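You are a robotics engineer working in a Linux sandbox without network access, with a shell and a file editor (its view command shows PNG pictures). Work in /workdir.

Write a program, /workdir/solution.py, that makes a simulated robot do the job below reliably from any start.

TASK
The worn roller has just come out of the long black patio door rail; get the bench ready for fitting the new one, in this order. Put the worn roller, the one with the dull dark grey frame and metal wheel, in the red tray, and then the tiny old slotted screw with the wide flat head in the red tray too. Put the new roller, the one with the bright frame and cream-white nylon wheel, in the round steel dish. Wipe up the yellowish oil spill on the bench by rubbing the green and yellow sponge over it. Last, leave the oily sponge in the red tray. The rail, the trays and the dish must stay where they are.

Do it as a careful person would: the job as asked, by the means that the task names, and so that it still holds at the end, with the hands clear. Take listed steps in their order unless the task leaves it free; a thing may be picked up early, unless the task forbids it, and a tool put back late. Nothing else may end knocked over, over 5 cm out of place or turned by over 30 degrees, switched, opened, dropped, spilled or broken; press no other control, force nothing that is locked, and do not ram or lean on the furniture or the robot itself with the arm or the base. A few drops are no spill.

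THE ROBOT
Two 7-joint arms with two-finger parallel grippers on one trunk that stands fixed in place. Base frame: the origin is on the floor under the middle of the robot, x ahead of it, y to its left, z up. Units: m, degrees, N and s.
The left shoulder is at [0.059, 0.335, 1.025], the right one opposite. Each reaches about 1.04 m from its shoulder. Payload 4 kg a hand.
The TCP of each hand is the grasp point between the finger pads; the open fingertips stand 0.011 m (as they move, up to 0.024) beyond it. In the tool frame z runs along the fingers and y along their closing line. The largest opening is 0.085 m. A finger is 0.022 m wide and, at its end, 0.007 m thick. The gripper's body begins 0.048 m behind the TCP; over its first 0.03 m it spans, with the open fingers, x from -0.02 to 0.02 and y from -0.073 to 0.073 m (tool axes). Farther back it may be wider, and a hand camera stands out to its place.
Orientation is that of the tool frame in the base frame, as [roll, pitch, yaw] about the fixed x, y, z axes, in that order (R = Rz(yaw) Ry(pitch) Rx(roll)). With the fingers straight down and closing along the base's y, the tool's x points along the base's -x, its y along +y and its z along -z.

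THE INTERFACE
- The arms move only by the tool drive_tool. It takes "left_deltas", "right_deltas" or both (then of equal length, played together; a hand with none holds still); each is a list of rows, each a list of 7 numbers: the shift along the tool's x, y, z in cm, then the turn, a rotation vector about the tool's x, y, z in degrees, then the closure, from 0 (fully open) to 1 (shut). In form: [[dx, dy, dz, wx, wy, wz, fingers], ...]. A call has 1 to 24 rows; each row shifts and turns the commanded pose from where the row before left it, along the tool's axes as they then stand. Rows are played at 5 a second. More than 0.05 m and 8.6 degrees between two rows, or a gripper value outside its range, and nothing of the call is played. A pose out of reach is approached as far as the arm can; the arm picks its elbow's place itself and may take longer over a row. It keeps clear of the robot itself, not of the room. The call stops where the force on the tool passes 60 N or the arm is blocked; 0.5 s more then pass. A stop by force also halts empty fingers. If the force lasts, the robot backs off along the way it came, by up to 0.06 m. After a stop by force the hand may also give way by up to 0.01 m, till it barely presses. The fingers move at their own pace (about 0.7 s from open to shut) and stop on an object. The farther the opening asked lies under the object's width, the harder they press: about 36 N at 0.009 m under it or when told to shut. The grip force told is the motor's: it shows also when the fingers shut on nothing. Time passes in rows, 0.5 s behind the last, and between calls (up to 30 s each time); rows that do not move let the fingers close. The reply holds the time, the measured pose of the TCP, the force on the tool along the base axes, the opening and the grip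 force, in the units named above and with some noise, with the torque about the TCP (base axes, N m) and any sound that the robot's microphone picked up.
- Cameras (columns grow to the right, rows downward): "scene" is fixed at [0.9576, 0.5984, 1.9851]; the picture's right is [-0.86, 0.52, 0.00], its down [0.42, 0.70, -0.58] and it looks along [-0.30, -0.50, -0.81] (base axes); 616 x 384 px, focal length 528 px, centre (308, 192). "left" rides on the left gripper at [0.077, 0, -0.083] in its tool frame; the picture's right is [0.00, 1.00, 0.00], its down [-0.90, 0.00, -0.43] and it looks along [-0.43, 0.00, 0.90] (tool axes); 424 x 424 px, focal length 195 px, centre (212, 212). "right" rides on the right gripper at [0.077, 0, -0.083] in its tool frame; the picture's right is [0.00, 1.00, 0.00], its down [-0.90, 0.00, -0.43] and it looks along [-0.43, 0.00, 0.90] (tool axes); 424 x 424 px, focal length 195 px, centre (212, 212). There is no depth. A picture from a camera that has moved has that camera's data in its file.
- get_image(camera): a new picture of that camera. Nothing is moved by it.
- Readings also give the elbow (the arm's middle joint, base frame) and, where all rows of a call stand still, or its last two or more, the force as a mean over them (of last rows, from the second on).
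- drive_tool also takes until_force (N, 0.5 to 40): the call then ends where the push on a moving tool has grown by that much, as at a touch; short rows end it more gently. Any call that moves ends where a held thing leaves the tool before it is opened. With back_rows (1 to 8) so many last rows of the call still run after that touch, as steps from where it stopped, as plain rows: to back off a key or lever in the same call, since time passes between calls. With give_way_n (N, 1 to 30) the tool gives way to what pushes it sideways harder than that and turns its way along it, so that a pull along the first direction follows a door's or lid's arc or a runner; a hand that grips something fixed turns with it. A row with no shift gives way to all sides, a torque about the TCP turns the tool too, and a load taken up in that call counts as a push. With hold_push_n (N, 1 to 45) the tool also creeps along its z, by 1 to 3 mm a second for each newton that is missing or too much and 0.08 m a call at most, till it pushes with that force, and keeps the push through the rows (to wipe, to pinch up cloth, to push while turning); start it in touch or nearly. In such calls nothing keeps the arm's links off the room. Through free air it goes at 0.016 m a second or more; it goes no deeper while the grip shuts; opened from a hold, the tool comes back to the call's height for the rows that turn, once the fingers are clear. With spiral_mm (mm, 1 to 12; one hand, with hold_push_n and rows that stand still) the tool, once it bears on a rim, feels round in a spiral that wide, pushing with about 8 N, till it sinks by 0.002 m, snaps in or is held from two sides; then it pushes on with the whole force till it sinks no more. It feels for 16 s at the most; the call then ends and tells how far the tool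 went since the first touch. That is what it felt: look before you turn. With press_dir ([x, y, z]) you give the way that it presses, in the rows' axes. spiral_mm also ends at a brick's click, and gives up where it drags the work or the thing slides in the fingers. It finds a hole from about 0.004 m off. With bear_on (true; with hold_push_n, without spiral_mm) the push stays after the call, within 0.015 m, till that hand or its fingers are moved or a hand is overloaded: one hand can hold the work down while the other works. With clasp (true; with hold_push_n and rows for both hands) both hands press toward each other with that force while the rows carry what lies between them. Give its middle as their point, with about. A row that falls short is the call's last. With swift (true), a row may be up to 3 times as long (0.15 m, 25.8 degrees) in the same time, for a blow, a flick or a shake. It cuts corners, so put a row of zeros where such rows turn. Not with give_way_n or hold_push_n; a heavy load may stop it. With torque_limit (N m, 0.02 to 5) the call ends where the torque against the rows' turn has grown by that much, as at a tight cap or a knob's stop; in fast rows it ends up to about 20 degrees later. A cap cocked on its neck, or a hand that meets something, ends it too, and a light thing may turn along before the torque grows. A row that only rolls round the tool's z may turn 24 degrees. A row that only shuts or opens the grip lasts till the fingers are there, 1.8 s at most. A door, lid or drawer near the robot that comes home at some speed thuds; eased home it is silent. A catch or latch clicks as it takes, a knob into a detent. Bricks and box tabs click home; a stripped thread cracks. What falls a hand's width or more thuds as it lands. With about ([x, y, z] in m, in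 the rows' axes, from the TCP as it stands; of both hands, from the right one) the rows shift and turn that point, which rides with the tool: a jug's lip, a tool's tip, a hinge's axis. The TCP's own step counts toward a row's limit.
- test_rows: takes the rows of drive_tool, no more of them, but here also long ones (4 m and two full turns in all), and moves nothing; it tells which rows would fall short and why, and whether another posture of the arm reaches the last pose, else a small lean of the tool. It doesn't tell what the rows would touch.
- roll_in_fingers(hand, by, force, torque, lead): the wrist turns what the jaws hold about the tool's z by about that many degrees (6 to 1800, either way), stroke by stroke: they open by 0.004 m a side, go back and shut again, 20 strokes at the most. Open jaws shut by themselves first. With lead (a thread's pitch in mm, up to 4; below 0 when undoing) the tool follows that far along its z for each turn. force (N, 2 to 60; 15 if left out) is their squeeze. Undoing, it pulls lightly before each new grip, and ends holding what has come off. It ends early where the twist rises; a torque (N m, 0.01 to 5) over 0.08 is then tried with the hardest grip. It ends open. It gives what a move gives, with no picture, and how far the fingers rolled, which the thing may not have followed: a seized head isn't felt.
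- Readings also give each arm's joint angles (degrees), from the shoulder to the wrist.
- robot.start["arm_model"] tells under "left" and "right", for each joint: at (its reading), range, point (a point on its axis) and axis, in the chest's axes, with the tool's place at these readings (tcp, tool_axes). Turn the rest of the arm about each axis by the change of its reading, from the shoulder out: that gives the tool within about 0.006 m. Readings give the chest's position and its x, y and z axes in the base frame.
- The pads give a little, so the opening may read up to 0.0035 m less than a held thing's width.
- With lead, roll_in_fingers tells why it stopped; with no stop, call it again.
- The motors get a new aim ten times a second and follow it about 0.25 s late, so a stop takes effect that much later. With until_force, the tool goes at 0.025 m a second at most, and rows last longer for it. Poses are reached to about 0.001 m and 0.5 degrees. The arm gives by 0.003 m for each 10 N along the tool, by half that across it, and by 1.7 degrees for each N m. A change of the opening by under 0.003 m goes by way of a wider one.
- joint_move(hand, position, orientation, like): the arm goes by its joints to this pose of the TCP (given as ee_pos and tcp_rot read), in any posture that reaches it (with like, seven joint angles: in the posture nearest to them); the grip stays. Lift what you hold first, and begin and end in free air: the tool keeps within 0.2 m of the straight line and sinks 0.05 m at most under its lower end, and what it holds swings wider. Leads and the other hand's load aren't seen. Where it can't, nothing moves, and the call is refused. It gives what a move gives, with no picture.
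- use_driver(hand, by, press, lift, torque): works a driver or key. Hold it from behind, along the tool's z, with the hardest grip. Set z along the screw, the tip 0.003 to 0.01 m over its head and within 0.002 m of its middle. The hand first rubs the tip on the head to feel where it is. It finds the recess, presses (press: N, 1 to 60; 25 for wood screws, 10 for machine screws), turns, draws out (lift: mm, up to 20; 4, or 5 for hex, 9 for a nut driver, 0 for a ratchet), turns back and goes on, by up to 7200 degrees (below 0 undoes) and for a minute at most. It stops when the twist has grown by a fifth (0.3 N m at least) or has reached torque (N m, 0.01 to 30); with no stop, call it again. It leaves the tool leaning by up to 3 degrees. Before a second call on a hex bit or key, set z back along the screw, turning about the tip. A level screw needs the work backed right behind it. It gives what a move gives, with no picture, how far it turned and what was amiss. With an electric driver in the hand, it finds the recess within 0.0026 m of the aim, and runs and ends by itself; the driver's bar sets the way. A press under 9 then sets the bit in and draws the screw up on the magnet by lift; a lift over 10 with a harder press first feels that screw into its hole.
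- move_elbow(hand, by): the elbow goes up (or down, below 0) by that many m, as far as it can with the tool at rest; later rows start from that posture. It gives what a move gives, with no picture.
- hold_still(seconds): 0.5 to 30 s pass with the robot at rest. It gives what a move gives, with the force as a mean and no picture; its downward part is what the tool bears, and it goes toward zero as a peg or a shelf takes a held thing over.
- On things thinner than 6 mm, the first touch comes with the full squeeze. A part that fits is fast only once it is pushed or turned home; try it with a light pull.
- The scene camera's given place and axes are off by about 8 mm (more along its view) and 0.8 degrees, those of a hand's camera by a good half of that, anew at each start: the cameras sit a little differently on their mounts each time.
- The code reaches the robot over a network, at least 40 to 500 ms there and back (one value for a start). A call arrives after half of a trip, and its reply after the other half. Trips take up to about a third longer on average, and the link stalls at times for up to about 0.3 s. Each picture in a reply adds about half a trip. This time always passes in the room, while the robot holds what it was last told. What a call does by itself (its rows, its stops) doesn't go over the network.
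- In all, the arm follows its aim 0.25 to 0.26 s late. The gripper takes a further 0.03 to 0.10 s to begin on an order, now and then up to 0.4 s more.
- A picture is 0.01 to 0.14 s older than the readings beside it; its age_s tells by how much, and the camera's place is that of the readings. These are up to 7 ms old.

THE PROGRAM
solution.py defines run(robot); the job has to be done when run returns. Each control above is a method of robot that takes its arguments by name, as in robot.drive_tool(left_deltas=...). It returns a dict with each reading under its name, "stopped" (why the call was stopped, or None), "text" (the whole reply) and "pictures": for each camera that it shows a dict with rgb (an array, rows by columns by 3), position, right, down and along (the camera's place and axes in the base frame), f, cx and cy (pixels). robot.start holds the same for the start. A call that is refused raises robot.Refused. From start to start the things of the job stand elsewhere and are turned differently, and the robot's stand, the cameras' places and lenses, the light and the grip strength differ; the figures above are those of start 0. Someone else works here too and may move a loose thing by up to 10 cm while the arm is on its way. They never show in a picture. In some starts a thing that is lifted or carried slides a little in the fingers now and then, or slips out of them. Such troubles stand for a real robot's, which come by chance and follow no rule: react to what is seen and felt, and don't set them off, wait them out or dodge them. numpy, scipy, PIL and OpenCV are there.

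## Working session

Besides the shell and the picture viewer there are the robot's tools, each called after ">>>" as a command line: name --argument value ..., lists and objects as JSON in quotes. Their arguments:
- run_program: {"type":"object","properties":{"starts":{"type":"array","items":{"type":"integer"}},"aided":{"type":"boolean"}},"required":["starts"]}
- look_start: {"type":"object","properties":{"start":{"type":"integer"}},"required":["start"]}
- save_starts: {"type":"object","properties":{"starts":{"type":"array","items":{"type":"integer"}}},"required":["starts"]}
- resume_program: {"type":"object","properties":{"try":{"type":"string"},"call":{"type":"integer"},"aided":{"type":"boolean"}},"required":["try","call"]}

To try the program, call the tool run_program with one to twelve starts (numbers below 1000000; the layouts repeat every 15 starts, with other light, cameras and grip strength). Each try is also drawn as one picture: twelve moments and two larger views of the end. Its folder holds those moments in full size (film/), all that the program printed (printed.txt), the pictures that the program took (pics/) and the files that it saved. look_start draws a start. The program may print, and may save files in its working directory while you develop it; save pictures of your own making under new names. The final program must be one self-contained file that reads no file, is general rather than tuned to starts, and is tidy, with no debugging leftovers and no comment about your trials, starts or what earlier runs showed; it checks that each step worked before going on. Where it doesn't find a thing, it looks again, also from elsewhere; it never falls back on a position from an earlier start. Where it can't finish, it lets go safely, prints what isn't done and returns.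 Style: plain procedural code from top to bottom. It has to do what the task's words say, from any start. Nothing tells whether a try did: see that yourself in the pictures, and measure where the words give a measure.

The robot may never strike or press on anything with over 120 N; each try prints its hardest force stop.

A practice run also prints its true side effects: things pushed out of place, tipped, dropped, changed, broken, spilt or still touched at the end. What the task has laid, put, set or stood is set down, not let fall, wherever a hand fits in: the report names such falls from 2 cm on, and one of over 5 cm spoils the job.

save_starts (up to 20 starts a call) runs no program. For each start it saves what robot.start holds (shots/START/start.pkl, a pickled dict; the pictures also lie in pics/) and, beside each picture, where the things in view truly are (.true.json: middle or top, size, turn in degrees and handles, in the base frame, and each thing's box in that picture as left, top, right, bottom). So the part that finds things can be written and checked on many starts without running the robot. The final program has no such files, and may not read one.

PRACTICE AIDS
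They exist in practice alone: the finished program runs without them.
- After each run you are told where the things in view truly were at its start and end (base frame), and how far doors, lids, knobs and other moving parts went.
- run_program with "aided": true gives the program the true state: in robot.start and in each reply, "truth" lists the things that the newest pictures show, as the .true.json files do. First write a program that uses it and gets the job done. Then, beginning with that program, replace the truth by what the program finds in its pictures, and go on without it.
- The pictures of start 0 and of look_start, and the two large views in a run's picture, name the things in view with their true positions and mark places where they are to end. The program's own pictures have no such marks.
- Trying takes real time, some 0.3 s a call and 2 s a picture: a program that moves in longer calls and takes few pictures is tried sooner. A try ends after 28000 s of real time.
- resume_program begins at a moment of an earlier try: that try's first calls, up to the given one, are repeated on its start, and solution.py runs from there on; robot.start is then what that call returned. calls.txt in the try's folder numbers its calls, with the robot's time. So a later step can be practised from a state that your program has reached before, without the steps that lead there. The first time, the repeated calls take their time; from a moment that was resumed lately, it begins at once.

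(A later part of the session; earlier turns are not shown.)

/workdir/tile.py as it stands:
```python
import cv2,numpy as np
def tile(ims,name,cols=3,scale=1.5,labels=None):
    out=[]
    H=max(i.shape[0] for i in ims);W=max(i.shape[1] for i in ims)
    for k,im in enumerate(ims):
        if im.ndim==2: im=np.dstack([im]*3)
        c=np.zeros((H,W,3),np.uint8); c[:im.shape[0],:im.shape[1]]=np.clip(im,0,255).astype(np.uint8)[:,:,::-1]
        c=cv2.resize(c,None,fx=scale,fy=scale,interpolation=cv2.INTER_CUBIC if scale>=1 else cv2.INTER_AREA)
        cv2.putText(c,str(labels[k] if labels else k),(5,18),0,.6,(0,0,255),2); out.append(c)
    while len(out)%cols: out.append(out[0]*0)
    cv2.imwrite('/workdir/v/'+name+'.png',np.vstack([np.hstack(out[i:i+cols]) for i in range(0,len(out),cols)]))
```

View /workdir/v/e0.png

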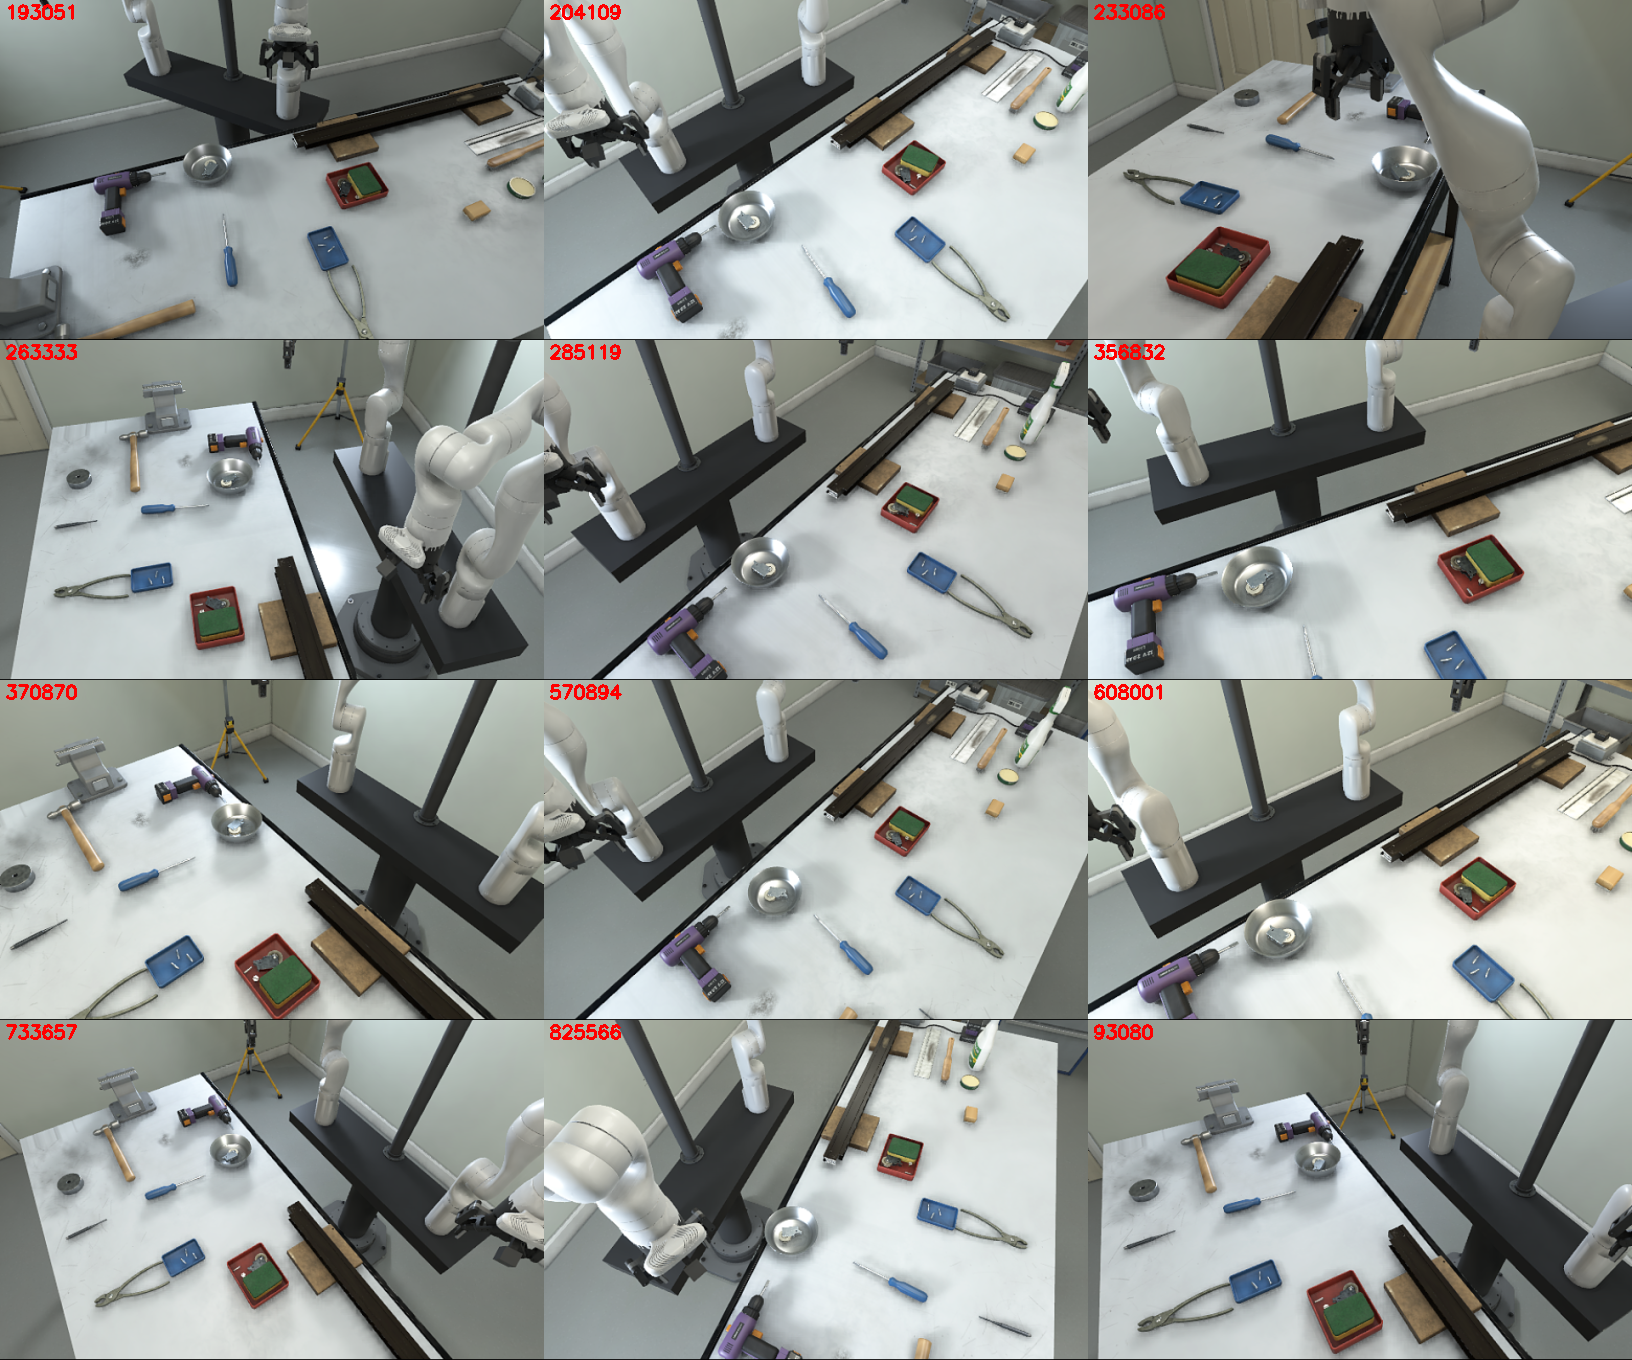

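```bash
cd /workdir && md5sum solution.py clean.py && wc solution.py && ls && python3 - <<'E'
import random
random.seed(20231223)
out=[]
for r in [0,2,3,13,0,2,3,13,0,2,3,13]:
    out.append(random.randrange(1000,66000)*15+r)
print(out)
E
```

```text
b24723ea1c4b0275fd8fdf974a3a7c08  solution.py
b24723ea1c4b0275fd8fdf974a3a7c08  clean.py
 1775  9926 83998 solution.py
bak
bexp.sh
build.sh
cal.py
clean.py
col.py
collect.py
crop.py
dbg.py
debug.py
droptest.py
ed.py
endm.py
ev.py
exp.py
exphead.py
fin.py
j.py
kin.err
kin.log
kin.py
kin0.log
mc.py
mont.py
movetest.py
o1.py
o2.py
o3.py
ortho.py
pics
rect.py
rollcol.pkl
runs
shots
solution.py
src
start0
t1.py
t10.py
t10b.py
t11.py
t12.py
t13.py
t14.py
t15.py
t16.py
t17.py
t18.py
t19.log
t19.py
t2.py
t20.py
t21.py
t22.py
t23.py
t24.py
t25.py
t26.py
t27.py
t28.py
t29.py
t3.py
t30.py
t31.py
t32.py
t33.py
t34.py
t4.py
t5.py
t6.py
t7.py
t8.py
t8b.py
t9.py
tile.py
tr.sh
trk.py
v
[152355, 871952, 606588, 550108, 652830, 789887, 557058, 858013, 160770, 199187, 565938, 163048]
```

>>> run_program --starts '[152355,871952,606588,550108,652830,789887,557058,858013,160770,199187,565938,163048]' --aided false

```text
start 152355: the program ran to its end; ended at 351 s after 147 calls; force stops 0; side effects: none; picture: runs/055_start152355/film.png
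truly, at the start (base frame, m): worn door roller middle [0.518, 0.133, 0.918], turned -70.0 degrees; red scrap tray middle [0.73, 0.22, 0.875], turned -90.0 degrees; old slotted screw middle [0.737, -0.081, 0.868], turned -77.0 degrees; new nylon roller middle [0.809, -0.09, 0.867], turned 63.0 degrees; parts dish middle [0.526, -0.133, 0.882], turned 87.0 degrees; sponge middle [0.77, 0.07, 0.876]; worn wheel at the rail's vice end middle [0.502, 0.149, 0.918], turned to 0.0 degrees (shut 0.0, open 360.0); deck board offcut middle [0.538, 0.284, 0.872], turned -90.0 degrees; driver chuck middle [0.503, -0.379, 0.885], turned to -0.0 degrees (shut 0.0, open 360.0); torque collar middle [0.501, -0.406, 0.885], turned to 80.0 degrees (shut 0.0, open 240.0); direction switch middle [0.469, -0.456, 0.885], slid to 0.014 (shut 0.0, open 0.014)
truly, at the end (base frame, m): worn door roller middle [0.716, 0.198, 0.871], turned -1.0 degrees; red scrap tray middle [0.73, 0.22, 0.875], turned -90.0 degrees; old slotted screw middle [0.762, 0.202, 0.872], turned -42.0 degrees; new nylon roller middle [0.54, -0.135, 0.871], turned -31.0 degrees; parts dish middle [0.526, -0.133, 0.882], turned 87.0 degrees; sponge middle [0.729, 0.246, 0.88]; direction switch middle [0.469, -0.456, 0.885], slid to 0.014 (shut 0.0, open 0.014); torque collar middle [0.501, -0.406, 0.885], turned to 80.0 degrees (shut 0.0, open 240.0); patio door rail middle [0.529, 0.52, 0.898], turned -90.0 degrees; driver chuck middle [0.503, -0.379, 0.885], turned to -0.0 degrees (shut 0.0, open 360.0); cordless driver middle [0.549, -0.47, 0.885], turned 86.0 degrees; driver trigger middle [0.539, -0.444, 0.885], slid to -0.0 (shut 0.0, open 0.008); deck board offcut middle [0.538, 0.284, 0.872], turned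 -90.0 degrees
truly, parts that move: worn wheel at the rail's vice end turns from 0 (shut) to 360 (open) degrees: 0 at the start, 0 to 2.7 on the way, 2.7 at the end; driver chuck turns from 0 (shut) to 360 (open) degrees: -0 at the start, -0 to -0 on the way, -0 at the end; torque collar turns from 0 (shut) to 240 (open) degrees: 80 at the start, 80 to 80 on the way, 80 at the end; direction switch slides from 0 (shut) to 14 (open) mm: 14 at the start, 14 to 14 on the way, 14 at the end; driver trigger slides from 0 (shut) to 8 (open) mm: -0 at the start, -0 to -0 on the way, -0 at the end; orange front battery latch turns from 0 (shut) to 7 (open) degrees: -0 at the start, -0 to -0 on the way, -0 at the end; nylon roller wheel turns from 0 (shut) to 360 (open) degrees: -0 at the start, -0 to 1.6 on the way, 1.5 at the end; pliers handle turns from 0 (shut) to 26 (open) degrees: 11 at the start, 11 to 11 on the way, 11 at the end
The job is done.

start 871952: the program ran to its end; ended at 370 s after 148 calls; force stops 0; side effects: none; picture: runs/055_start871952/film.png
truly, at the start (base frame, m): worn door roller middle [0.518, 0.083, 0.918], turned -70.0 degrees; red scrap tray middle [0.73, 0.17, 0.875], turned -90.0 degrees; new nylon roller middle [0.732, -0.133, 0.867], turned -56.0 degrees; parts dish middle [0.51, -0.243, 0.882], turned -167.0 degrees; sponge middle [0.847, -0.142, 0.876]; worn wheel at the rail's vice end middle [0.502, 0.099, 0.918], turned to 0.0 degrees (shut 0.0, open 360.0); deck board offcut middle [0.538, 0.234, 0.872], turned -90.0 degrees; driver chuck middle [0.503, -0.429, 0.885], turned to -0.0 degrees (shut 0.0, open 360.0); torque collar middle [0.501, -0.456, 0.885], turned to 80.0 degrees (shut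 0.0, open 240.0); direction switch middle [0.469, -0.506, 0.885], slid to 0.014 (shut 0.0, open 0.014); patio door rail middle [0.529, 0.47, 0.898], turned -90.0 degrees; driver trigger middle [0.539, -0.494, 0.885], slid to -0.0 (shut 0.0, open 0.008); cordless driver middle [0.549, -0.52, 0.885], turned 86.0 degrees; nylon roller wheel middle [0.713, -0.121, 0.867], turned to -0.0 degrees (shut 0.0, open 360.0)
truly, at the end (base frame, m): worn door roller middle [0.732, 0.128, 0.871], turned -46.0 degrees; red scrap tray middle [0.73, 0.17, 0.875], turned -90.0 degrees; old slotted screw middle [0.769, 0.154, 0.872], turned -140.0 degrees; new nylon roller middle [0.516, -0.237, 0.871], turned 0.0 degrees; parts dish middle [0.51, -0.243, 0.882], turned -167.0 degrees; sponge middle [0.726, 0.197, 0.88]; direction switch middle [0.469, -0.506, 0.885], slid to 0.014 (shut 0.0, open 0.014); torque collar middle [0.501, -0.456, 0.885], turned to 80.0 degrees (shut 0.0, open 240.0); driver chuck middle [0.503, -0.429, 0.885], turned to -0.0 degrees (shut 0.0, open 360.0); patio door rail middle [0.529, 0.47, 0.898], turned -90.0 degrees; cordless driver middle [0.549, -0.52, 0.885], turned 86.0 degrees; driver trigger middle [0.539, -0.494, 0.885], slid to -0.0 (shut 0.0, open 0.008); nylon roller wheel middle [0.496, -0.246, 0.871], turned to 0.2 degrees (shut 0.0, open 360.0); deck board offcut middle [0.538, 0.234, 0.872], turned -90.0 degrees
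truly, parts that move: worn wheel at the rail's vice end turns from 0 (shut) to 360 (open) degrees: 0 at the start, 0 to 2.6 on the way, 2.6 at the end; driver chuck turns from 0 (shut) to 360 (open) degrees: -0 at the start, -0 to -0 on the way, -0 at the end; torque collar turns from 0 (shut) to 240 (open) degrees: 80 at the start, 80 to 80 on the way, 80 at the end; direction switch slides from 0 (shut) to 14 (open) mm: 14 at the start, 14 to 14 on the way, 14 at the end; driver trigger slides from 0 (shut) to 8 (open) mm: -0 at the start, -0 to -0 on the way, -0 at the end; nylon roller wheel turns from 0 (shut) to 360 (open) degrees: -0 at the start, -0.3 to 0.2 on the way, 0.2 at the end; orange front battery latch turns from 0 (shut) to 7 (open) degrees: -0 at the start, -0 to -0 on the way, -0 at the end; pliers handle turns from 0 (shut) to 26 (open) degrees: 11 at the start, 11 to 11 on the way, 11 at the end
The job is done.

start 606588: the program ran to its end; ended at 389 s after 148 calls; force stops 0; side effects: none; picture: runs/055_start606588/film.png
truly, at the start (base frame, m): worn door roller middle [0.518, 0.083, 0.918], turned -70.0 degrees; red scrap tray middle [0.73, 0.17, 0.875], turned -90.0 degrees; new nylon roller middle [0.592, -0.17, 0.867], turned -60.0 degrees; parts dish middle [0.58, -0.338, 0.882], turned -19.0 degrees; sponge middle [0.77, 0.02, 0.876]; worn wheel at the rail's vice end middle [0.502, 0.099, 0.918], turned to 0.0 degrees (shut 0.0, open 360.0); deck board offcut middle [0.538, 0.234, 0.872], turned -90.0 degrees; nylon roller wheel middle [0.574, -0.157, 0.867], turned to -0.0 degrees (shut 0.0, open 360.0)
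truly, at the end (base frame, m): worn door roller middle [0.731, 0.128, 0.871], turned -45.0 degrees; red scrap tray middle [0.73, 0.17, 0.875], turned -90.0 degrees; old slotted screw middle [0.77, 0.142, 0.868], turned 23.0 degrees; new nylon roller middle [0.586, -0.331, 0.871], turned -1.0 degrees; parts dish middle [0.58, -0.338, 0.882], turned -19.0 degrees; sponge middle [0.73, 0.192, 0.88]; direction switch middle [0.469, -0.506, 0.885], slid to 0.014 (shut 0.0, open 0.014); patio door rail middle [0.529, 0.47, 0.898], turned -90.0 degrees; torque collar middle [0.501, -0.456, 0.885], turned to 80.0 degrees (shut 0.0, open 240.0); driver chuck middle [0.503, -0.429, 0.885], turned to -0.0 degrees (shut 0.0, open 360.0); cordless driver middle [0.549, -0.52, 0.885], turned 86.0 degrees; driver trigger middle [0.539, -0.494, 0.885], slid to -0.0 (shut 0.0, open 0.008); nylon roller wheel middle [0.565, -0.34, 0.871], turned to -3.5 degrees (shut 0.0, open 360.0); orange-latched battery middle [0.633, -0.526, 0.885], turned 86.0 degrees; deck board offcut middle [0.538, 0.234, 0.872], turned -90.0 degrees
truly, parts that move: worn wheel at the rail's vice end turns from 0 (shut) to 360 (open) degrees: 0 at the start, 0 to 2.8 on the way, 2.8 at the end; nylon roller wheel turns from 0 (shut) to 360 (open) degrees: -0 at the start, -3.8 to -0 on the way, -3.5 at the end; direction switch slides from 0 (shut) to 14 (open) mm: 14 at the start, 14 to 14 on the way, 14 at the end; torque collar turns from 0 (shut) to 240 (open) degrees: 80 at the start, 80 to 80 on the way, 80 at the end; driver chuck turns from 0 (shut) to 360 (open) degrees: -0 at the start, -0 to -0 on the way, -0 at the end; driver trigger slides from 0 (shut) to 8 (open) mm: -0 at the start, -0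 to -0 on the way, -0 at the end; orange front battery latch turns from 0 (shut) to 7 (open) degrees: -0 at the start, -0 to -0 on the way, -0 at the end; pliers handle turns from 0 (shut) to 26 (open) degrees: 11 at the start, 11 to 11 on the way, 11 at the end
The job is done.

start 550108: the program ran to its end; ended at 616 s after 235 calls; force stops 0; side effects: none; picture: runs/055_start550108/film.png
truly, at the start (base frame, m): worn door roller middle [0.468, 0.083, 0.918], turned -70.0 degrees; red scrap tray middle [0.68, 0.17, 0.875], turned -90.0 degrees; new nylon roller middle [0.766, -0.104, 0.867], turned 102.0 degrees; parts dish middle [0.482, -0.257, 0.882], turned -159.0 degrees; sponge middle [0.83, 0.163, 0.876]; worn wheel at the rail's vice end middle [0.452, 0.099, 0.918], turned to 0.0 degrees (shut 0.0, open 360.0); deck board offcut middle [0.488, 0.234, 0.872], turned -90.0 degrees; driver chuck middle [0.453, -0.429, 0.885], turned to -0.0 degrees (shut 0.0, open 360.0); torque collar middle [0.451, -0.456, 0.885], turned to 80.0 degrees (shut 0.0, open 240.0); nylon roller wheel middle [0.78, -0.123, 0.867], turned to -0.0 degrees (shut 0.0, open 360.0); driver trigger middle [0.489, -0.494, 0.885], slid to -0.0 (shut 0.0, open 0.008); patio door rail middle [0.479, 0.47, 0.898], turned -90.0 degrees; cordless driver middle [0.499, -0.52, 0.885], turned 86.0 degrees
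truly, at the end (base frame, m): worn door roller middle [0.679, 0.124, 0.871], turned -46.0 degrees; red scrap tray middle [0.681, 0.17, 0.875], turned -90.0 degrees; old slotted screw middle [0.714, 0.153, 0.868], turned 110.0 degrees; new nylon roller middle [0.476, -0.256, 0.871], turned 106.0 degrees; parts dish middle [0.482, -0.257, 0.882], turned -159.0 degrees; sponge middle [0.68, 0.193, 0.88]; direction switch middle [0.419, -0.506, 0.885], slid to 0.014 (shut 0.0, open 0.014); patio door rail middle [0.479, 0.47, 0.898], turned -90.0 degrees; torque collar middle [0.451, -0.456, 0.885], turned to 80.0 degrees (shut 0.0, open 240.0); driver chuck middle [0.453, -0.429, 0.885], turned to -0.0 degrees (shut 0.0, open 360.0); cordless driver middle [0.499, -0.52, 0.885], turned 86.0 degrees; driver trigger middle [0.489, -0.494, 0.885], slid to -0.0 (shut 0.0, open 0.008); orange front battery latch middle [0.593, -0.498, 0.885], turned to -0.0 degrees (shut 0.0, open 7.0); orange-latched battery middle [0.583, -0.526, 0.885], turned 86.0 degrees; nylon roller wheel middle [0.49, -0.274, 0.871], turned to -0.4 degrees (shut 0.0, open 360.0); deck board offcut middle [0.488, 0.234, 0.872], turned -90.0 degrees
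truly, parts that move: worn wheel at the rail's vice end turns from 0 (shut) to 360 (open) degrees: 0 at the start, 0 to 4 on the way, 4 at the end; driver chuck turns from 0 (shut) to 360 (open) degrees: -0 at the start, -0 to -0 on the way, -0 at the end; torque collar turns from 0 (shut) to 240 (open) degrees: 80 at the start, 80 to 80 on the way, 80 at the end; nylon roller wheel turns from 0 (shut) to 360 (open) degrees: -0 at the start, -3.1 to -0 on the way, -0.4 at the end; driver trigger slides from 0 (shut) to 8 (open) mm: -0 at the start, -0 to -0 on the way, -0 at the end; orange front battery latch turns from 0 (shut) to 7 (open) degrees: -0 at the start, -0 to -0 on the way, -0 at the end; direction switch slides from 0 (shut) to 14 (open) mm: 14 at the start, 14 to 14 on the way, 14 at the end; pliers handle turns from 0 (shut) to 26 (open) degrees: 11 at the start, 11 to 11 on the way, 11 at the end
The job is done.

start 652830: the program ran to its end; ended at 368 s after 151 calls; force stops 0; side effects: none; picture: runs/055_start652830/film.png
truly, at the start (base frame, m): worn door roller middle [0.518, 0.133, 0.918], turned -70.0 degrees; red scrap tray middle [0.73, 0.22, 0.875], turned -90.0 degrees; new nylon roller middle [0.809, -0.09, 0.867], turned 63.0 degrees; parts dish middle [0.526, -0.133, 0.882], turned 87.0 degrees; sponge middle [0.77, 0.07, 0.876]; worn wheel at the rail's vice end middle [0.502, 0.149, 0.918], turned to 0.0 degrees (shut 0.0, open 360.0); deck board offcut middle [0.538, 0.284, 0.872], turned -90.0 degrees; driver chuck middle [0.503, -0.379, 0.885], turned to -0.0 degrees (shut 0.0, open 360.0); torque collar middle [0.501, -0.406, 0.885], turned to 80.0 degrees (shut 0.0, open 240.0); direction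 switch middle [0.469, -0.456, 0.885], slid to 0.014 (shut 0.0, open 0.014); driver trigger middle [0.539, -0.444, 0.885], slid to -0.0 (shut 0.0, open 0.008); cordless driver middle [0.549, -0.47, 0.885], turned 86.0 degrees; orange front battery latch middle [0.643, -0.448, 0.885], turned to -0.0 degrees (shut 0.0, open 7.0); orange-latched battery middle [0.633, -0.476, 0.885], turned 86.0 degrees; patio door rail middle [0.529, 0.52, 0.898], turned -90.0 degrees
truly, at the end (base frame, m): worn door roller middle [0.719, 0.199, 0.871], turned 0.0 degrees; red scrap tray middle [0.73, 0.22, 0.875], turned -90.0 degrees; old slotted screw middle [0.764, 0.202, 0.872], turned -46.0 degrees; new nylon roller middle [0.532, -0.126, 0.871], turned -1.0 degrees; parts dish middle [0.526, -0.133, 0.882], turned 87.0 degrees; sponge middle [0.731, 0.246, 0.88]; direction switch middle [0.469, -0.456, 0.885], slid to 0.014 (shut 0.0, open 0.014); torque collar middle [0.501, -0.406, 0.885], turned to 80.0 degrees (shut 0.0, open 240.0); patio door rail middle [0.529, 0.52, 0.898], turned -90.0 degrees; driver chuck middle [0.503, -0.379, 0.885], turned to -0.0 degrees (shut 0.0, open 360.0); cordless driver middle [0.549, -0.47, 0.885], turned 86.0 degrees; driver trigger middle [0.539, -0.444, 0.885], slid to -0.0 (shut 0.0, open 0.008); deck board offcut middle [0.538, 0.284, 0.872], turned -90.0 degrees
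truly, parts that move: worn wheel at the rail's vice end turns from 0 (shut) to 360 (open) degrees: 0 at the start, 0 to 3.8 on the way, 3.8 at the end; driver chuck turns from 0 (shut) to 360 (open) degrees: -0 at the start, -0 to -0 on the way, -0 at the end; torque collar turns from 0 (shut) to 240 (open) degrees: 80 at the start, 80 to 80 on the way, 80 at the end; direction switch slides from 0 (shut) to 14 (open) mm: 14 at the start, 14 to 14 on the way, 14 at the end; driver trigger slides from 0 (shut) to 8 (open) mm: -0 at the start, -0 to -0 on the way, -0 at the end; orange front battery latch turns from 0 (shut) to 7 (open) degrees: -0 at the start, -0 to -0 on the way, -0 at the end; nylon roller wheel turns from 0 (shut) to 360 (open) degrees: -0 at the start, -0 to 2 on the way, 2 at the end; pliers handle turns from 0 (shut) to 26 (open) degrees: 11 at the start, 11 to 11 on the way, 11 at the end
The job is done.

start 789887: the program ran to its end; ended at 325 s after 146 calls; force stops 0; side effects: none; picture: runs/055_start789887/film.png
truly, at the start (base frame, m): worn door roller middle [0.518, 0.083, 0.918], turned -70.0 degrees; red scrap tray middle [0.73, 0.17, 0.875], turned -90.0 degrees; old slotted screw middle [0.643, 0.135, 0.868], turned -140.0 degrees; new nylon roller middle [0.732, -0.133, 0.867], turned -56.0 degrees; parts dish middle [0.51, -0.243, 0.882], turned -167.0 degrees; sponge middle [0.847, -0.142, 0.876]; worn wheel at the rail's vice end middle [0.502, 0.099, 0.918], turned to 0.0 degrees (shut 0.0, open 360.0); deck board offcut middle [0.538, 0.234, 0.872], turned -90.0 degrees; driver chuck middle [0.503, -0.429, 0.885], turned to -0.0 degrees (shut 0.0, open 360.0); patio door rail middle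 [0.529, 0.47, 0.898], turned -90.0 degrees; nylon roller wheel middle [0.713, -0.121, 0.867], turned to -0.0 degrees (shut 0.0, open 360.0); torque collar middle [0.501, -0.456, 0.885], turned to 80.0 degrees (shut 0.0, open 240.0); old hollow rivet middle [0.77, 0.12, 0.866], turned -90.0 degrees; direction switch middle [0.469, -0.506, 0.885], slid to 0.014 (shut 0.0, open 0.014); driver trigger middle [0.539, -0.494, 0.885], slid to -0.0 (shut 0.0, open 0.008); cordless driver middle [0.549, -0.52, 0.885], turned 86.0 degrees
truly, at the end (base frame, m): worn door roller middle [0.717, 0.148, 0.871], turned 0.0 degrees; red scrap tray middle [0.73, 0.17, 0.875], turned -90.0 degrees; old slotted screw middle [0.766, 0.152, 0.872], turned -125.0 degrees; new nylon roller middle [0.513, -0.237, 0.871], turned 15.0 degrees; parts dish middle [0.51, -0.243, 0.882], turned -167.0 degrees; sponge middle [0.736, 0.196, 0.88]; direction switch middle [0.469, -0.506, 0.885], slid to 0.014 (shut 0.0, open 0.014); torque collar middle [0.501, -0.456, 0.885], turned to 80.0 degrees (shut 0.0, open 240.0); patio door rail middle [0.529, 0.47, 0.898], turned -90.0 degrees; driver chuck middle [0.503, -0.429, 0.885], turned to -0.0 degrees (shut 0.0, open 360.0); cordless driver middle [0.549, -0.52, 0.885], turned 86.0 degrees; driver trigger middle [0.539, -0.494, 0.885], slid to -0.0 (shut 0.0, open 0.008); nylon roller wheel middle [0.495, -0.251, 0.871], turned to -1.3 degrees (shut 0.0, open 360.0); orange front battery latch middle [0.643, -0.498, 0.885], turned to -0.0 degrees (shut 0.0, open 7.0); orange-latched battery middle [0.633, -0.526, 0.885], turned 86.0 degrees; deck board offcut middle [0.538, 0.234, 0.872], turned -90.0 degrees
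truly, parts that move: worn wheel at the rail's vice end turns from 0 (shut) to 360 (open) degrees: 0 at the start, 0 to 2 on the way, 2 at the end; driver chuck turns from 0 (shut) to 360 (open) degrees: -0 at the start, -0 to -0 on the way, -0 at the end; nylon roller wheel turns from 0 (shut) to 360 (open) degrees: -0 at the start, -1.6 to -0 on the way, -1.3 at the end; torque collar turns from 0 (shut) to 240 (open) degrees: 80 at the start, 80 to 80 on the way, 80 at the end; direction switch slides from 0 (shut) to 14 (open) mm: 14 at the start, 14 to 14 on the way, 14 at the end; driver trigger slides from 0 (shut) to 8 (open) mm: -0 at the start, -0 to -0 on the way, -0 at the end; orange front battery latch turns from 0 (shut) to 7 (open) degrees: -0 at the start, -0 to -0 on the way, -0 at the end; pliers handle turns from 0 (shut) to 26 (open) degrees: 11 at the start, 11 to 11 on the way, 11 at the end
The job is done.

start 557058: the program ran to its end; ended at 352 s after 150 calls; force stops 0; side effects: none; picture: runs/055_start557058/film.png
truly, at the start (base frame, m): worn door roller middle [0.518, 0.083, 0.918], turned -70.0 degrees; red scrap tray middle [0.73, 0.17, 0.875], turned -90.0 degrees; new nylon roller middle [0.592, -0.17, 0.867], turned -60.0 degrees; parts dish middle [0.58, -0.338, 0.882], turned -19.0 degrees; sponge middle [0.77, 0.02, 0.876]; worn wheel at the rail's vice end middle [0.502, 0.099, 0.918], turned to 0.0 degrees (shut 0.0, open 360.0); deck board offcut middle [0.538, 0.234, 0.872], turned -90.0 degrees; patio door rail middle [0.529, 0.47, 0.898], turned -90.0 degrees; nylon roller wheel middle [0.574, -0.157, 0.867], turned to -0.0 degrees (shut 0.0, open 360.0); driver chuck middle [0.503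, -0.429, 0.885], turned to -0.0 degrees (shut 0.0, open 360.0); torque collar middle [0.501, -0.456, 0.885], turned to 80.0 degrees (shut 0.0, open 240.0)
truly, at the end (base frame, m): worn door roller middle [0.733, 0.13, 0.871], turned -46.0 degrees; red scrap tray middle [0.73, 0.17, 0.875], turned -90.0 degrees; old slotted screw middle [0.763, 0.154, 0.872], turned 90.0 degrees; new nylon roller middle [0.585, -0.332, 0.871], turned 0.0 degrees; parts dish middle [0.58, -0.338, 0.882], turned -19.0 degrees; sponge middle [0.728, 0.194, 0.88]; direction switch middle [0.469, -0.506, 0.885], slid to 0.014 (shut 0.0, open 0.014); torque collar middle [0.501, -0.456, 0.885], turned to 80.0 degrees (shut 0.0, open 240.0); patio door rail middle [0.529, 0.47, 0.898], turned -90.0 degrees; driver chuck middle [0.503, -0.429, 0.885], turned to -0.0 degrees (shut 0.0, open 360.0); cordless driver middle [0.549, -0.52, 0.885], turned 86.0 degrees; driver trigger middle [0.539, -0.494, 0.885], slid to -0.0 (shut 0.0, open 0.008); nylon roller wheel middle [0.564, -0.342, 0.871], turned to 1.8 degrees (shut 0.0, open 360.0); orange front battery latch middle [0.643, -0.498, 0.885], turned to -0.0 degrees (shut 0.0, open 7.0); orange-latched battery middle [0.633, -0.526, 0.885], turned 86.0 degrees; deck board offcut middle [0.538, 0.234, 0.872], turned -90.0 degrees
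truly, parts that move: worn wheel at the rail's vice end turns from 0 (shut) to 360 (open) degrees: 0 at the start, 0 to 1.9 on the way, 1.9 at the end; nylon roller wheel turns from 0 (shut) to 360 (open) degrees: -0 at the start, -0 to 1.8 on the way, 1.8 at the end; driver chuck turns from 0 (shut) to 360 (open) degrees: -0 at the start, -0 to -0 on the way, -0 at the end; torque collar turns from 0 (shut) to 240 (open) degrees: 80 at the start, 80 to 80 on the way, 80 at the end; direction switch slides from 0 (shut) to 14 (open) mm: 14 at the start, 14 to 14 on the way, 14 at the end; driver trigger slides from 0 (shut) to 8 (open) mm: -0 at the start, -0 to -0 on the way, -0 at the end; orange front battery latch turns from 0 (shut) to 7 (open) degrees: -0 at the start, -0 to -0 on the way, -0 at the end; pliers handle turns from 0 (shut) to 26 (open) degrees: 11 at the start, 11 to 11 on the way, 11 at the end
The job is done.

start 858013: the program ran to its end; ended at 546 s after 237 calls; force stops 0; side effects: none; picture: runs/055_start858013/film.png
truly, at the start (base frame, m): worn door roller middle [0.468, 0.083, 0.918], turned -70.0 degrees; red scrap tray middle [0.68, 0.17, 0.875], turned -90.0 degrees; new nylon roller middle [0.766, -0.104, 0.867], turned 102.0 degrees; parts dish middle [0.482, -0.257, 0.882], turned -159.0 degrees; sponge middle [0.83, 0.163, 0.876]; worn wheel at the rail's vice end middle [0.452, 0.099, 0.918], turned to 0.0 degrees (shut 0.0, open 360.0); deck board offcut middle [0.488, 0.234, 0.872], turned -90.0 degrees; patio door rail middle [0.479, 0.47, 0.898], turned -90.0 degrees; driver chuck middle [0.453, -0.429, 0.885], turned to -0.0 degrees (shut 0.0, open 360.0); torque collar middle [0.451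, -0.456, 0.885], turned to 80.0 degrees (shut 0.0, open 240.0)
truly, at the end (base frame, m): worn door roller middle [0.681, 0.13, 0.871], turned -45.0 degrees; red scrap tray middle [0.68, 0.17, 0.875], turned -90.0 degrees; old slotted screw middle [0.709, 0.155, 0.868], turned 122.0 degrees; new nylon roller middle [0.476, -0.252, 0.871], turned 92.0 degrees; parts dish middle [0.482, -0.257, 0.882], turned -159.0 degrees; sponge middle [0.679, 0.196, 0.88]; direction switch middle [0.419, -0.506, 0.885], slid to 0.014 (shut 0.0, open 0.014); patio door rail middle [0.479, 0.47, 0.898], turned -90.0 degrees; torque collar middle [0.451, -0.456, 0.885], turned to 80.0 degrees (shut 0.0, open 240.0); driver chuck middle [0.453, -0.429, 0.885], turned to -0.0 degrees (shut 0.0, open 360.0); cordless driver middle [0.499, -0.52, 0.885], turned 86.0 degrees; driver trigger middle [0.489, -0.494, 0.885], slid to -0.0 (shut 0.0, open 0.008); nylon roller wheel middle [0.487, -0.273, 0.871], turned to -2.7 degrees (shut 0.0, open 360.0); orange-latched battery middle [0.583, -0.526, 0.885], turned 86.0 degrees; deck board offcut middle [0.488, 0.234, 0.872], turned -90.0 degrees
truly, parts that move: worn wheel at the rail's vice end turns from 0 (shut) to 360 (open) degrees: 0 at the start, 0 to 2.6 on the way, 2.5 at the end; driver chuck turns from 0 (shut) to 360 (open) degrees: -0 at the start, -0 to -0 on the way, -0 at the end; torque collar turns from 0 (shut) to 240 (open) degrees: 80 at the start, 80 to 80 on the way, 80 at the end; direction switch slides from 0 (shut) to 14 (open) mm: 14 at the start, 14 to 14 on the way, 14 at the end; driver trigger slides from 0 (shut) to 8 (open) mm: -0 at the start, -0 to -0 on the way, -0 at the end; orange front battery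 latch turns from 0 (shut) to 7 (open) degrees: -0 at the start, -0 to -0 on the way, -0 at the end; nylon roller wheel turns from 0 (shut) to 360 (open) degrees: -0 at the start, -2.7 to -0 on the way, -2.7 at the end; pliers handle turns from 0 (shut) to 26 (open) degrees: 11 at the start, 11 to 11 on the way, 11 at the end
The job is done.

start 160770: the program ran to its end; ended at 361 s after 145 calls; force stops 0; side effects: none; picture: runs/055_start160770/film.png
truly, at the start (base frame, m): worn door roller middle [0.518, 0.133, 0.918], turned -70.0 degrees; red scrap tray middle [0.73, 0.22, 0.875], turned -90.0 degrees; old slotted screw middle [0.737, -0.081, 0.868], turned -77.0 degrees; new nylon roller middle [0.809, -0.09, 0.867], turned 63.0 degrees; parts dish middle [0.526, -0.133, 0.882], turned 87.0 degrees; sponge middle [0.77, 0.07, 0.876]; worn wheel at the rail's vice end middle [0.502, 0.149, 0.918], turned to 0.0 degrees (shut 0.0, open 360.0); deck board offcut middle [0.538, 0.284, 0.872], turned -90.0 degrees; driver chuck middle [0.503, -0.379, 0.885], turned to -0.0 degrees (shut 0.0, open 360.0); patio door rail middle [0.529, 0.52, 0.898], turned -90.0 degrees; torque collar middle [0.501, -0.406, 0.885], turned to 80.0 degrees (shut 0.0, open 240.0)
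truly, at the end (base frame, m): worn door roller middle [0.731, 0.179, 0.871], turned -45.0 degrees; red scrap tray middle [0.73, 0.22, 0.875], turned -90.0 degrees; old slotted screw middle [0.754, 0.201, 0.872], turned -1.0 degrees; new nylon roller middle [0.528, -0.124, 0.871], turned 44.0 degrees; parts dish middle [0.526, -0.133, 0.882], turned 87.0 degrees; sponge middle [0.73, 0.243, 0.88]; direction switch middle [0.469, -0.456, 0.885], slid to 0.014 (shut 0.0, open 0.014); torque collar middle [0.501, -0.406, 0.885], turned to 80.0 degrees (shut 0.0, open 240.0); patio door rail middle [0.529, 0.52, 0.898], turned -90.0 degrees; driver chuck middle [0.503, -0.379, 0.885], turned to -0.0 degrees (shut 0.0, open 360.0); cordless driver middle [0.549, -0.47, 0.885], turned 86.0 degrees; driver trigger middle [0.539, -0.444, 0.885], slid to -0.0 (shut 0.0, open 0.008); deck board offcut middle [0.538, 0.284, 0.872], turned -90.0 degrees; orange-latched battery middle [0.633, -0.476, 0.885], turned 86.0 degrees; orange front battery latch middle [0.643, -0.448, 0.885], turned to -0.0 degrees (shut 0.0, open 7.0)
truly, parts that move: worn wheel at the rail's vice end turns from 0 (shut) to 360 (open) degrees: 0 at the start, 0 to 2.9 on the way, 2.9 at the end; driver chuck turns from 0 (shut) to 360 (open) degrees: -0 at the start, -0 to -0 on the way, -0 at the end; torque collar turns from 0 (shut) to 240 (open) degrees: 80 at the start, 80 to 80 on the way, 80 at the end; direction switch slides from 0 (shut) to 14 (open) mm: 14 at the start, 14 to 14 on the way, 14 at the end; driver trigger slides from 0 (shut) to 8 (open) mm: -0 at the start, -0 to -0 on the way, -0 at the end; orange front battery latch turns from 0 (shut) to 7 (open) degrees: -0 at the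 start, -0 to -0 on the way, -0 at the end; nylon roller wheel turns from 0 (shut) to 360 (open) degrees: -0 at the start, -0 to 0.6 on the way, 0.5 at the end; pliers handle turns from 0 (shut) to 26 (open) degrees: 11 at the start, 11 to 11 on the way, 11 at the end
The job is done.

start 199187: the program ran to its end; ended at 365 s after 152 calls; force stops 0; side effects: none; picture: runs/055_start199187/film.png
truly, at the start (base frame, m): worn door roller middle [0.518, 0.083, 0.918], turned -70.0 degrees; red scrap tray middle [0.73, 0.17, 0.875], turned -90.0 degrees; old slotted screw middle [0.643, 0.135, 0.868], turned -140.0 degrees; new nylon roller middle [0.732, -0.133, 0.867], turned -56.0 degrees; parts dish middle [0.51, -0.243, 0.882], turned -167.0 degrees; sponge middle [0.847, -0.142, 0.876]; worn wheel at the rail's vice end middle [0.502, 0.099, 0.918], turned to 0.0 degrees (shut 0.0, open 360.0); driver chuck middle [0.503, -0.429, 0.885], turned to -0.0 degrees (shut 0.0, open 360.0); torque collar middle [0.501, -0.456, 0.885], turned to 80.0 degrees (shut 0.0, open 240.0); nylon roller wheel middle [0.713, -0.121, 0.867], turned to -0.0 degrees (shut 0.0, open 360.0); deck board offcut middle [0.538, 0.234, 0.872], turned -90.0 degrees; direction switch middle [0.469, -0.506, 0.885], slid to 0.014 (shut 0.0, open 0.014); driver trigger middle [0.539, -0.494, 0.885], slid to -0.0 (shut 0.0, open 0.008); cordless driver middle [0.549, -0.52, 0.885], turned 86.0 degrees
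truly, at the end (base frame, m): worn door roller middle [0.717, 0.147, 0.871], turned -1.0 degrees; red scrap tray middle [0.73, 0.17, 0.875], turned -90.0 degrees; old slotted screw middle [0.764, 0.149, 0.872], turned -125.0 degrees; new nylon roller middle [0.512, -0.237, 0.871], turned 14.0 degrees; parts dish middle [0.51, -0.243, 0.882], turned -167.0 degrees; sponge middle [0.726, 0.199, 0.88]; direction switch middle [0.469, -0.506, 0.885], slid to 0.014 (shut 0.0, open 0.014); patio door rail middle [0.529, 0.47, 0.898], turned -90.0 degrees; torque collar middle [0.501, -0.456, 0.885], turned to 80.0 degrees (shut 0.0, open 240.0); driver chuck middle [0.503, -0.429, 0.885], turned to -0.0 degrees (shut 0.0, open 360.0); cordless driver middle [0.549, -0.52, 0.885], turned 86.0 degrees; driver trigger middle [0.539, -0.494, 0.885], slid to -0.0 (shut 0.0, open 0.008); nylon roller wheel middle [0.495, -0.251, 0.871], turned to -0.0 degrees (shut 0.0, open 360.0); orange front battery latch middle [0.643, -0.498, 0.885], turned to -0.0 degrees (shut 0.0, open 7.0); orange-latched battery middle [0.633, -0.526, 0.885], turned 86.0 degrees; deck board offcut middle [0.538, 0.234, 0.872], turned -90.0 degrees
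truly, parts that move: worn wheel at the rail's vice end turns from 0 (shut) to 360 (open) degrees: 0 at the start, 0 to 3.3 on the way, 3.3 at the end; driver chuck turns from 0 (shut) to 360 (open) degrees: -0 at the start, -0 to -0 on the way, -0 at the end; torque collar turns from 0 (shut) to 240 (open) degrees: 80 at the start, 80 to 80 on the way, 80 at the end; nylon roller wheel turns from 0 (shut) to 360 (open) degrees: -0 at the start, -0.7 to -0 on the way, -0 at the end; direction switch slides from 0 (shut) to 14 (open) mm: 14 at the start, 14 to 14 on the way, 14 at the end; driver trigger slides from 0 (shut) to 8 (open) mm: -0 at the start, -0 to -0 on the way, -0 at the end; orange front battery latch turns from 0 (shut) to 7 (open) degrees: -0 at the start, -0 to -0 on the way, -0 at the end; pliers handle turns from 0 (shut) to 26 (open) degrees: 11 at the start, 11 to 11 on the way, 11 at the end
The job is done.

start 565938: the program ran to its end; ended at 349 s after 150 calls; force stops 0; side effects: none; picture: runs/055_start565938/film.png
truly, at the start (base frame, m): worn door roller middle [0.518, 0.083, 0.918], turned -70.0 degrees; red scrap tray middle [0.73, 0.17, 0.875], turned -90.0 degrees; old slotted screw middle [0.562, 0.016, 0.868], turned 0.0 degrees; new nylon roller middle [0.592, -0.17, 0.867], turned -60.0 degrees; parts dish middle [0.58, -0.338, 0.882], turned -19.0 degrees; sponge middle [0.77, 0.02, 0.876]; worn wheel at the rail's vice end middle [0.502, 0.099, 0.918], turned to 0.0 degrees (shut 0.0, open 360.0); deck board offcut middle [0.538, 0.234, 0.872], turned -90.0 degrees; patio door rail middle [0.529, 0.47, 0.898], turned -90.0 degrees; nylon roller wheel middle [0.574, -0.157, 0.867],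 turned to -0.0 degrees (shut 0.0, open 360.0)
truly, at the end (base frame, m): worn door roller middle [0.731, 0.128, 0.871], turned -45.0 degrees; red scrap tray middle [0.731, 0.17, 0.875], turned -90.0 degrees; old slotted screw middle [0.764, 0.152, 0.872], turned 60.0 degrees; new nylon roller middle [0.583, -0.332, 0.871], turned 14.0 degrees; parts dish middle [0.58, -0.338, 0.882], turned -19.0 degrees; sponge middle [0.729, 0.193, 0.88]; direction switch middle [0.469, -0.506, 0.885], slid to 0.014 (shut 0.0, open 0.014); torque collar middle [0.502, -0.456, 0.885], turned to 80.0 degrees (shut 0.0, open 240.0); patio door rail middle [0.529, 0.47, 0.898], turned -90.0 degrees; driver chuck middle [0.503, -0.428, 0.885], turned to -0.0 degrees (shut 0.0, open 360.0); cordless driver middle [0.549, -0.52, 0.885], turned 86.0 degrees; driver trigger middle [0.539, -0.494, 0.885], slid to -0.0 (shut 0.0, open 0.008); nylon roller wheel middle [0.565, -0.346, 0.871], turned to 0.1 degrees (shut 0.0, open 360.0); orange front battery latch middle [0.643, -0.498, 0.885], turned to -0.0 degrees (shut 0.0, open 7.0); orange-latched battery middle [0.633, -0.526, 0.885], turned 86.0 degrees; deck board offcut middle [0.538, 0.234, 0.872], turned -90.0 degrees
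truly, parts that move: worn wheel at the rail's vice end turns from 0 (shut) to 360 (open) degrees: 0 at the start, 0 to 2.7 on the way, 2.7 at the end; nylon roller wheel turns from 0 (shut) to 360 (open) degrees: -0 at the start, -0.8 to 0.1 on the way, 0.1 at the end; direction switch slides from 0 (shut) to 14 (open) mm: 14 at the start, 14 to 14 on the way, 14 at the end; torque collar turns from 0 (shut) to 240 (open) degrees: 80 at the start, 80 to 80 on the way, 80 at the end; driver chuck turns from 0 (shut) to 360 (open) degrees: -0 at the start, -0 to -0 on the way, -0 at the end; driver trigger slides from 0 (shut) to 8 (open) mm: -0 at the start, -0 to -0 on the way, -0 at the end; orange front battery latch turns from 0 (shut) to 7 (open) degrees: -0 at the start, -0 to -0 on the way, -0 at the end; pliers handle turns from 0 (shut) to 26 (open) degrees: 11 at the start, 11 to 11 on the way, 11 at the end
The job is done.

start 163048: the program ran to its end; ended at 573 s after 232 calls; force stops 0; side effects: none; picture: runs/055_start163048/film.png
truly, at the start (base frame, m): worn door roller middle [0.468, 0.083, 0.918], turned -70.0 degrees; red scrap tray middle [0.68, 0.17, 0.875], turned -90.0 degrees; new nylon roller middle [0.766, -0.104, 0.867], turned 102.0 degrees; parts dish middle [0.482, -0.257, 0.882], turned -159.0 degrees; sponge middle [0.83, 0.163, 0.876]; worn wheel at the rail's vice end middle [0.452, 0.099, 0.918], turned to 0.0 degrees (shut 0.0, open 360.0); deck board offcut middle [0.488, 0.234, 0.872], turned -90.0 degrees; driver chuck middle [0.453, -0.429, 0.885], turned to -0.0 degrees (shut 0.0, open 360.0); torque collar middle [0.451, -0.456, 0.885], turned to 80.0 degrees (shut 0.0, open 240.0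); patio door rail middle [0.479, 0.47, 0.898], turned -90.0 degrees; driver trigger middle [0.489, -0.494, 0.885], slid to -0.0 (shut 0.0, open 0.008); direction switch middle [0.419, -0.506, 0.885], slid to 0.014 (shut 0.0, open 0.014); cordless driver middle [0.499, -0.52, 0.885], turned 86.0 degrees; orange front battery latch middle [0.593, -0.498, 0.885], turned to -0.0 degrees (shut 0.0, open 7.0); orange-latched battery middle [0.583, -0.526, 0.885], turned 86.0 degrees
truly, at the end (base frame, m): worn door roller middle [0.682, 0.128, 0.871], turned -46.0 degrees; red scrap tray middle [0.681, 0.17, 0.875], turned -90.0 degrees; old slotted screw middle [0.717, 0.151, 0.868], turned -133.0 degrees; new nylon roller middle [0.477, -0.253, 0.871], turned 91.0 degrees; parts dish middle [0.482, -0.257, 0.882], turned -159.0 degrees; sponge middle [0.68, 0.193, 0.88]; direction switch middle [0.419, -0.506, 0.885], slid to 0.014 (shut 0.0, open 0.014); patio door rail middle [0.479, 0.47, 0.898], turned -90.0 degrees; torque collar middle [0.451, -0.456, 0.885], turned to 80.0 degrees (shut 0.0, open 240.0); driver chuck middle [0.453, -0.429, 0.885], turned to -0.0 degrees (shut 0.0, open 360.0); cordless driver middle [0.499, -0.52, 0.885], turned 86.0 degrees; driver trigger middle [0.489, -0.494, 0.885], slid to -0.0 (shut 0.0, open 0.008); nylon roller wheel middle [0.487, -0.274, 0.871], turned to 0.7 degrees (shut 0.0, open 360.0); orange-latched battery middle [0.583, -0.526, 0.885], turned 86.0 degrees; deck board offcut middle [0.488, 0.234, 0.872], turned -90.0 degrees
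truly, parts that move: worn wheel at the rail's vice end turns from 0 (shut) to 360 (open) degrees: 0 at the start, 0 to 1.1 on the way, 1.1 at the end; driver chuck turns from 0 (shut) to 360 (open) degrees: -0 at the start, -0 to -0 on the way, -0 at the end; torque collar turns from 0 (shut) to 240 (open) degrees: 80 at the start, 80 to 80 on the way, 80 at the end; driver trigger slides from 0 (shut) to 8 (open) mm: -0 at the start, -0 to -0 on the way, -0 at the end; direction switch slides from 0 (shut) to 14 (open) mm: 14 at the start, 14 to 14 on the way, 14 at the end; orange front battery latch turns from 0 (shut) to 7 (open) degrees: -0 at the start, -0 to -0 on the way, -0 at the end; nylon roller wheel turns from 0 (shut) to 360 (open) degrees: -0 at the start, -1 to 0.7 on the way, 0.7 at the end; pliers handle turns from 0 (shut) to 26 (open) degrees: 11 at the start, 11 to 11 on the way, 11 at the end
The job is done.
```

```bash
cd /workdir && cat endm.py && python3 endm.py 055; ls -t v | head -3; for d in runs/055_*; do echo "== $d: $(cat $d/printed.txt | tr '\n' '|')"; done; ls runs/055_start550108; grep -il -E "thud|left the tool|leaves the tool|slip" runs/055_*/calls.txt runs/054_*/calls.txt; head -5 runs/055_start550108/calls.txt
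```

```text
import sys,glob,cv2
from tile import tile
ds=sorted(glob.glob('runs/%s_start*'%sys.argv[1]))
tile([cv2.imread(sorted(glob.glob(d+'/film/*.png'))[-1])[:,:,::-1] for d in ds],'e0',3,0.85,[d.split('start')[1] for d in ds])
e0.png
o1.png
e2.png
== runs/055_start152355: The job is done.|
== runs/055_start160770: The job is done.|
== runs/055_start163048: The job is done.|
== runs/055_start199187: The job is done.|
== runs/055_start550108: The job is done.|
== runs/055_start557058: The job is done.|
== runs/055_start565938: The job is done.|
== runs/055_start606588: The job is done.|
== runs/055_start652830: The job is done.|
== runs/055_start789887: The job is done.|
== runs/055_start858013: The job is done.|
== runs/055_start871952: The job is done.|
calls.txt
film
film.png
pics
printed.txt
solution.py
1 2.5 s drive_tool
2 7.2 s drive_tool
3 9.9 s drive_tool
4 14.6 s drive_tool
5 14.9 s get_image
```

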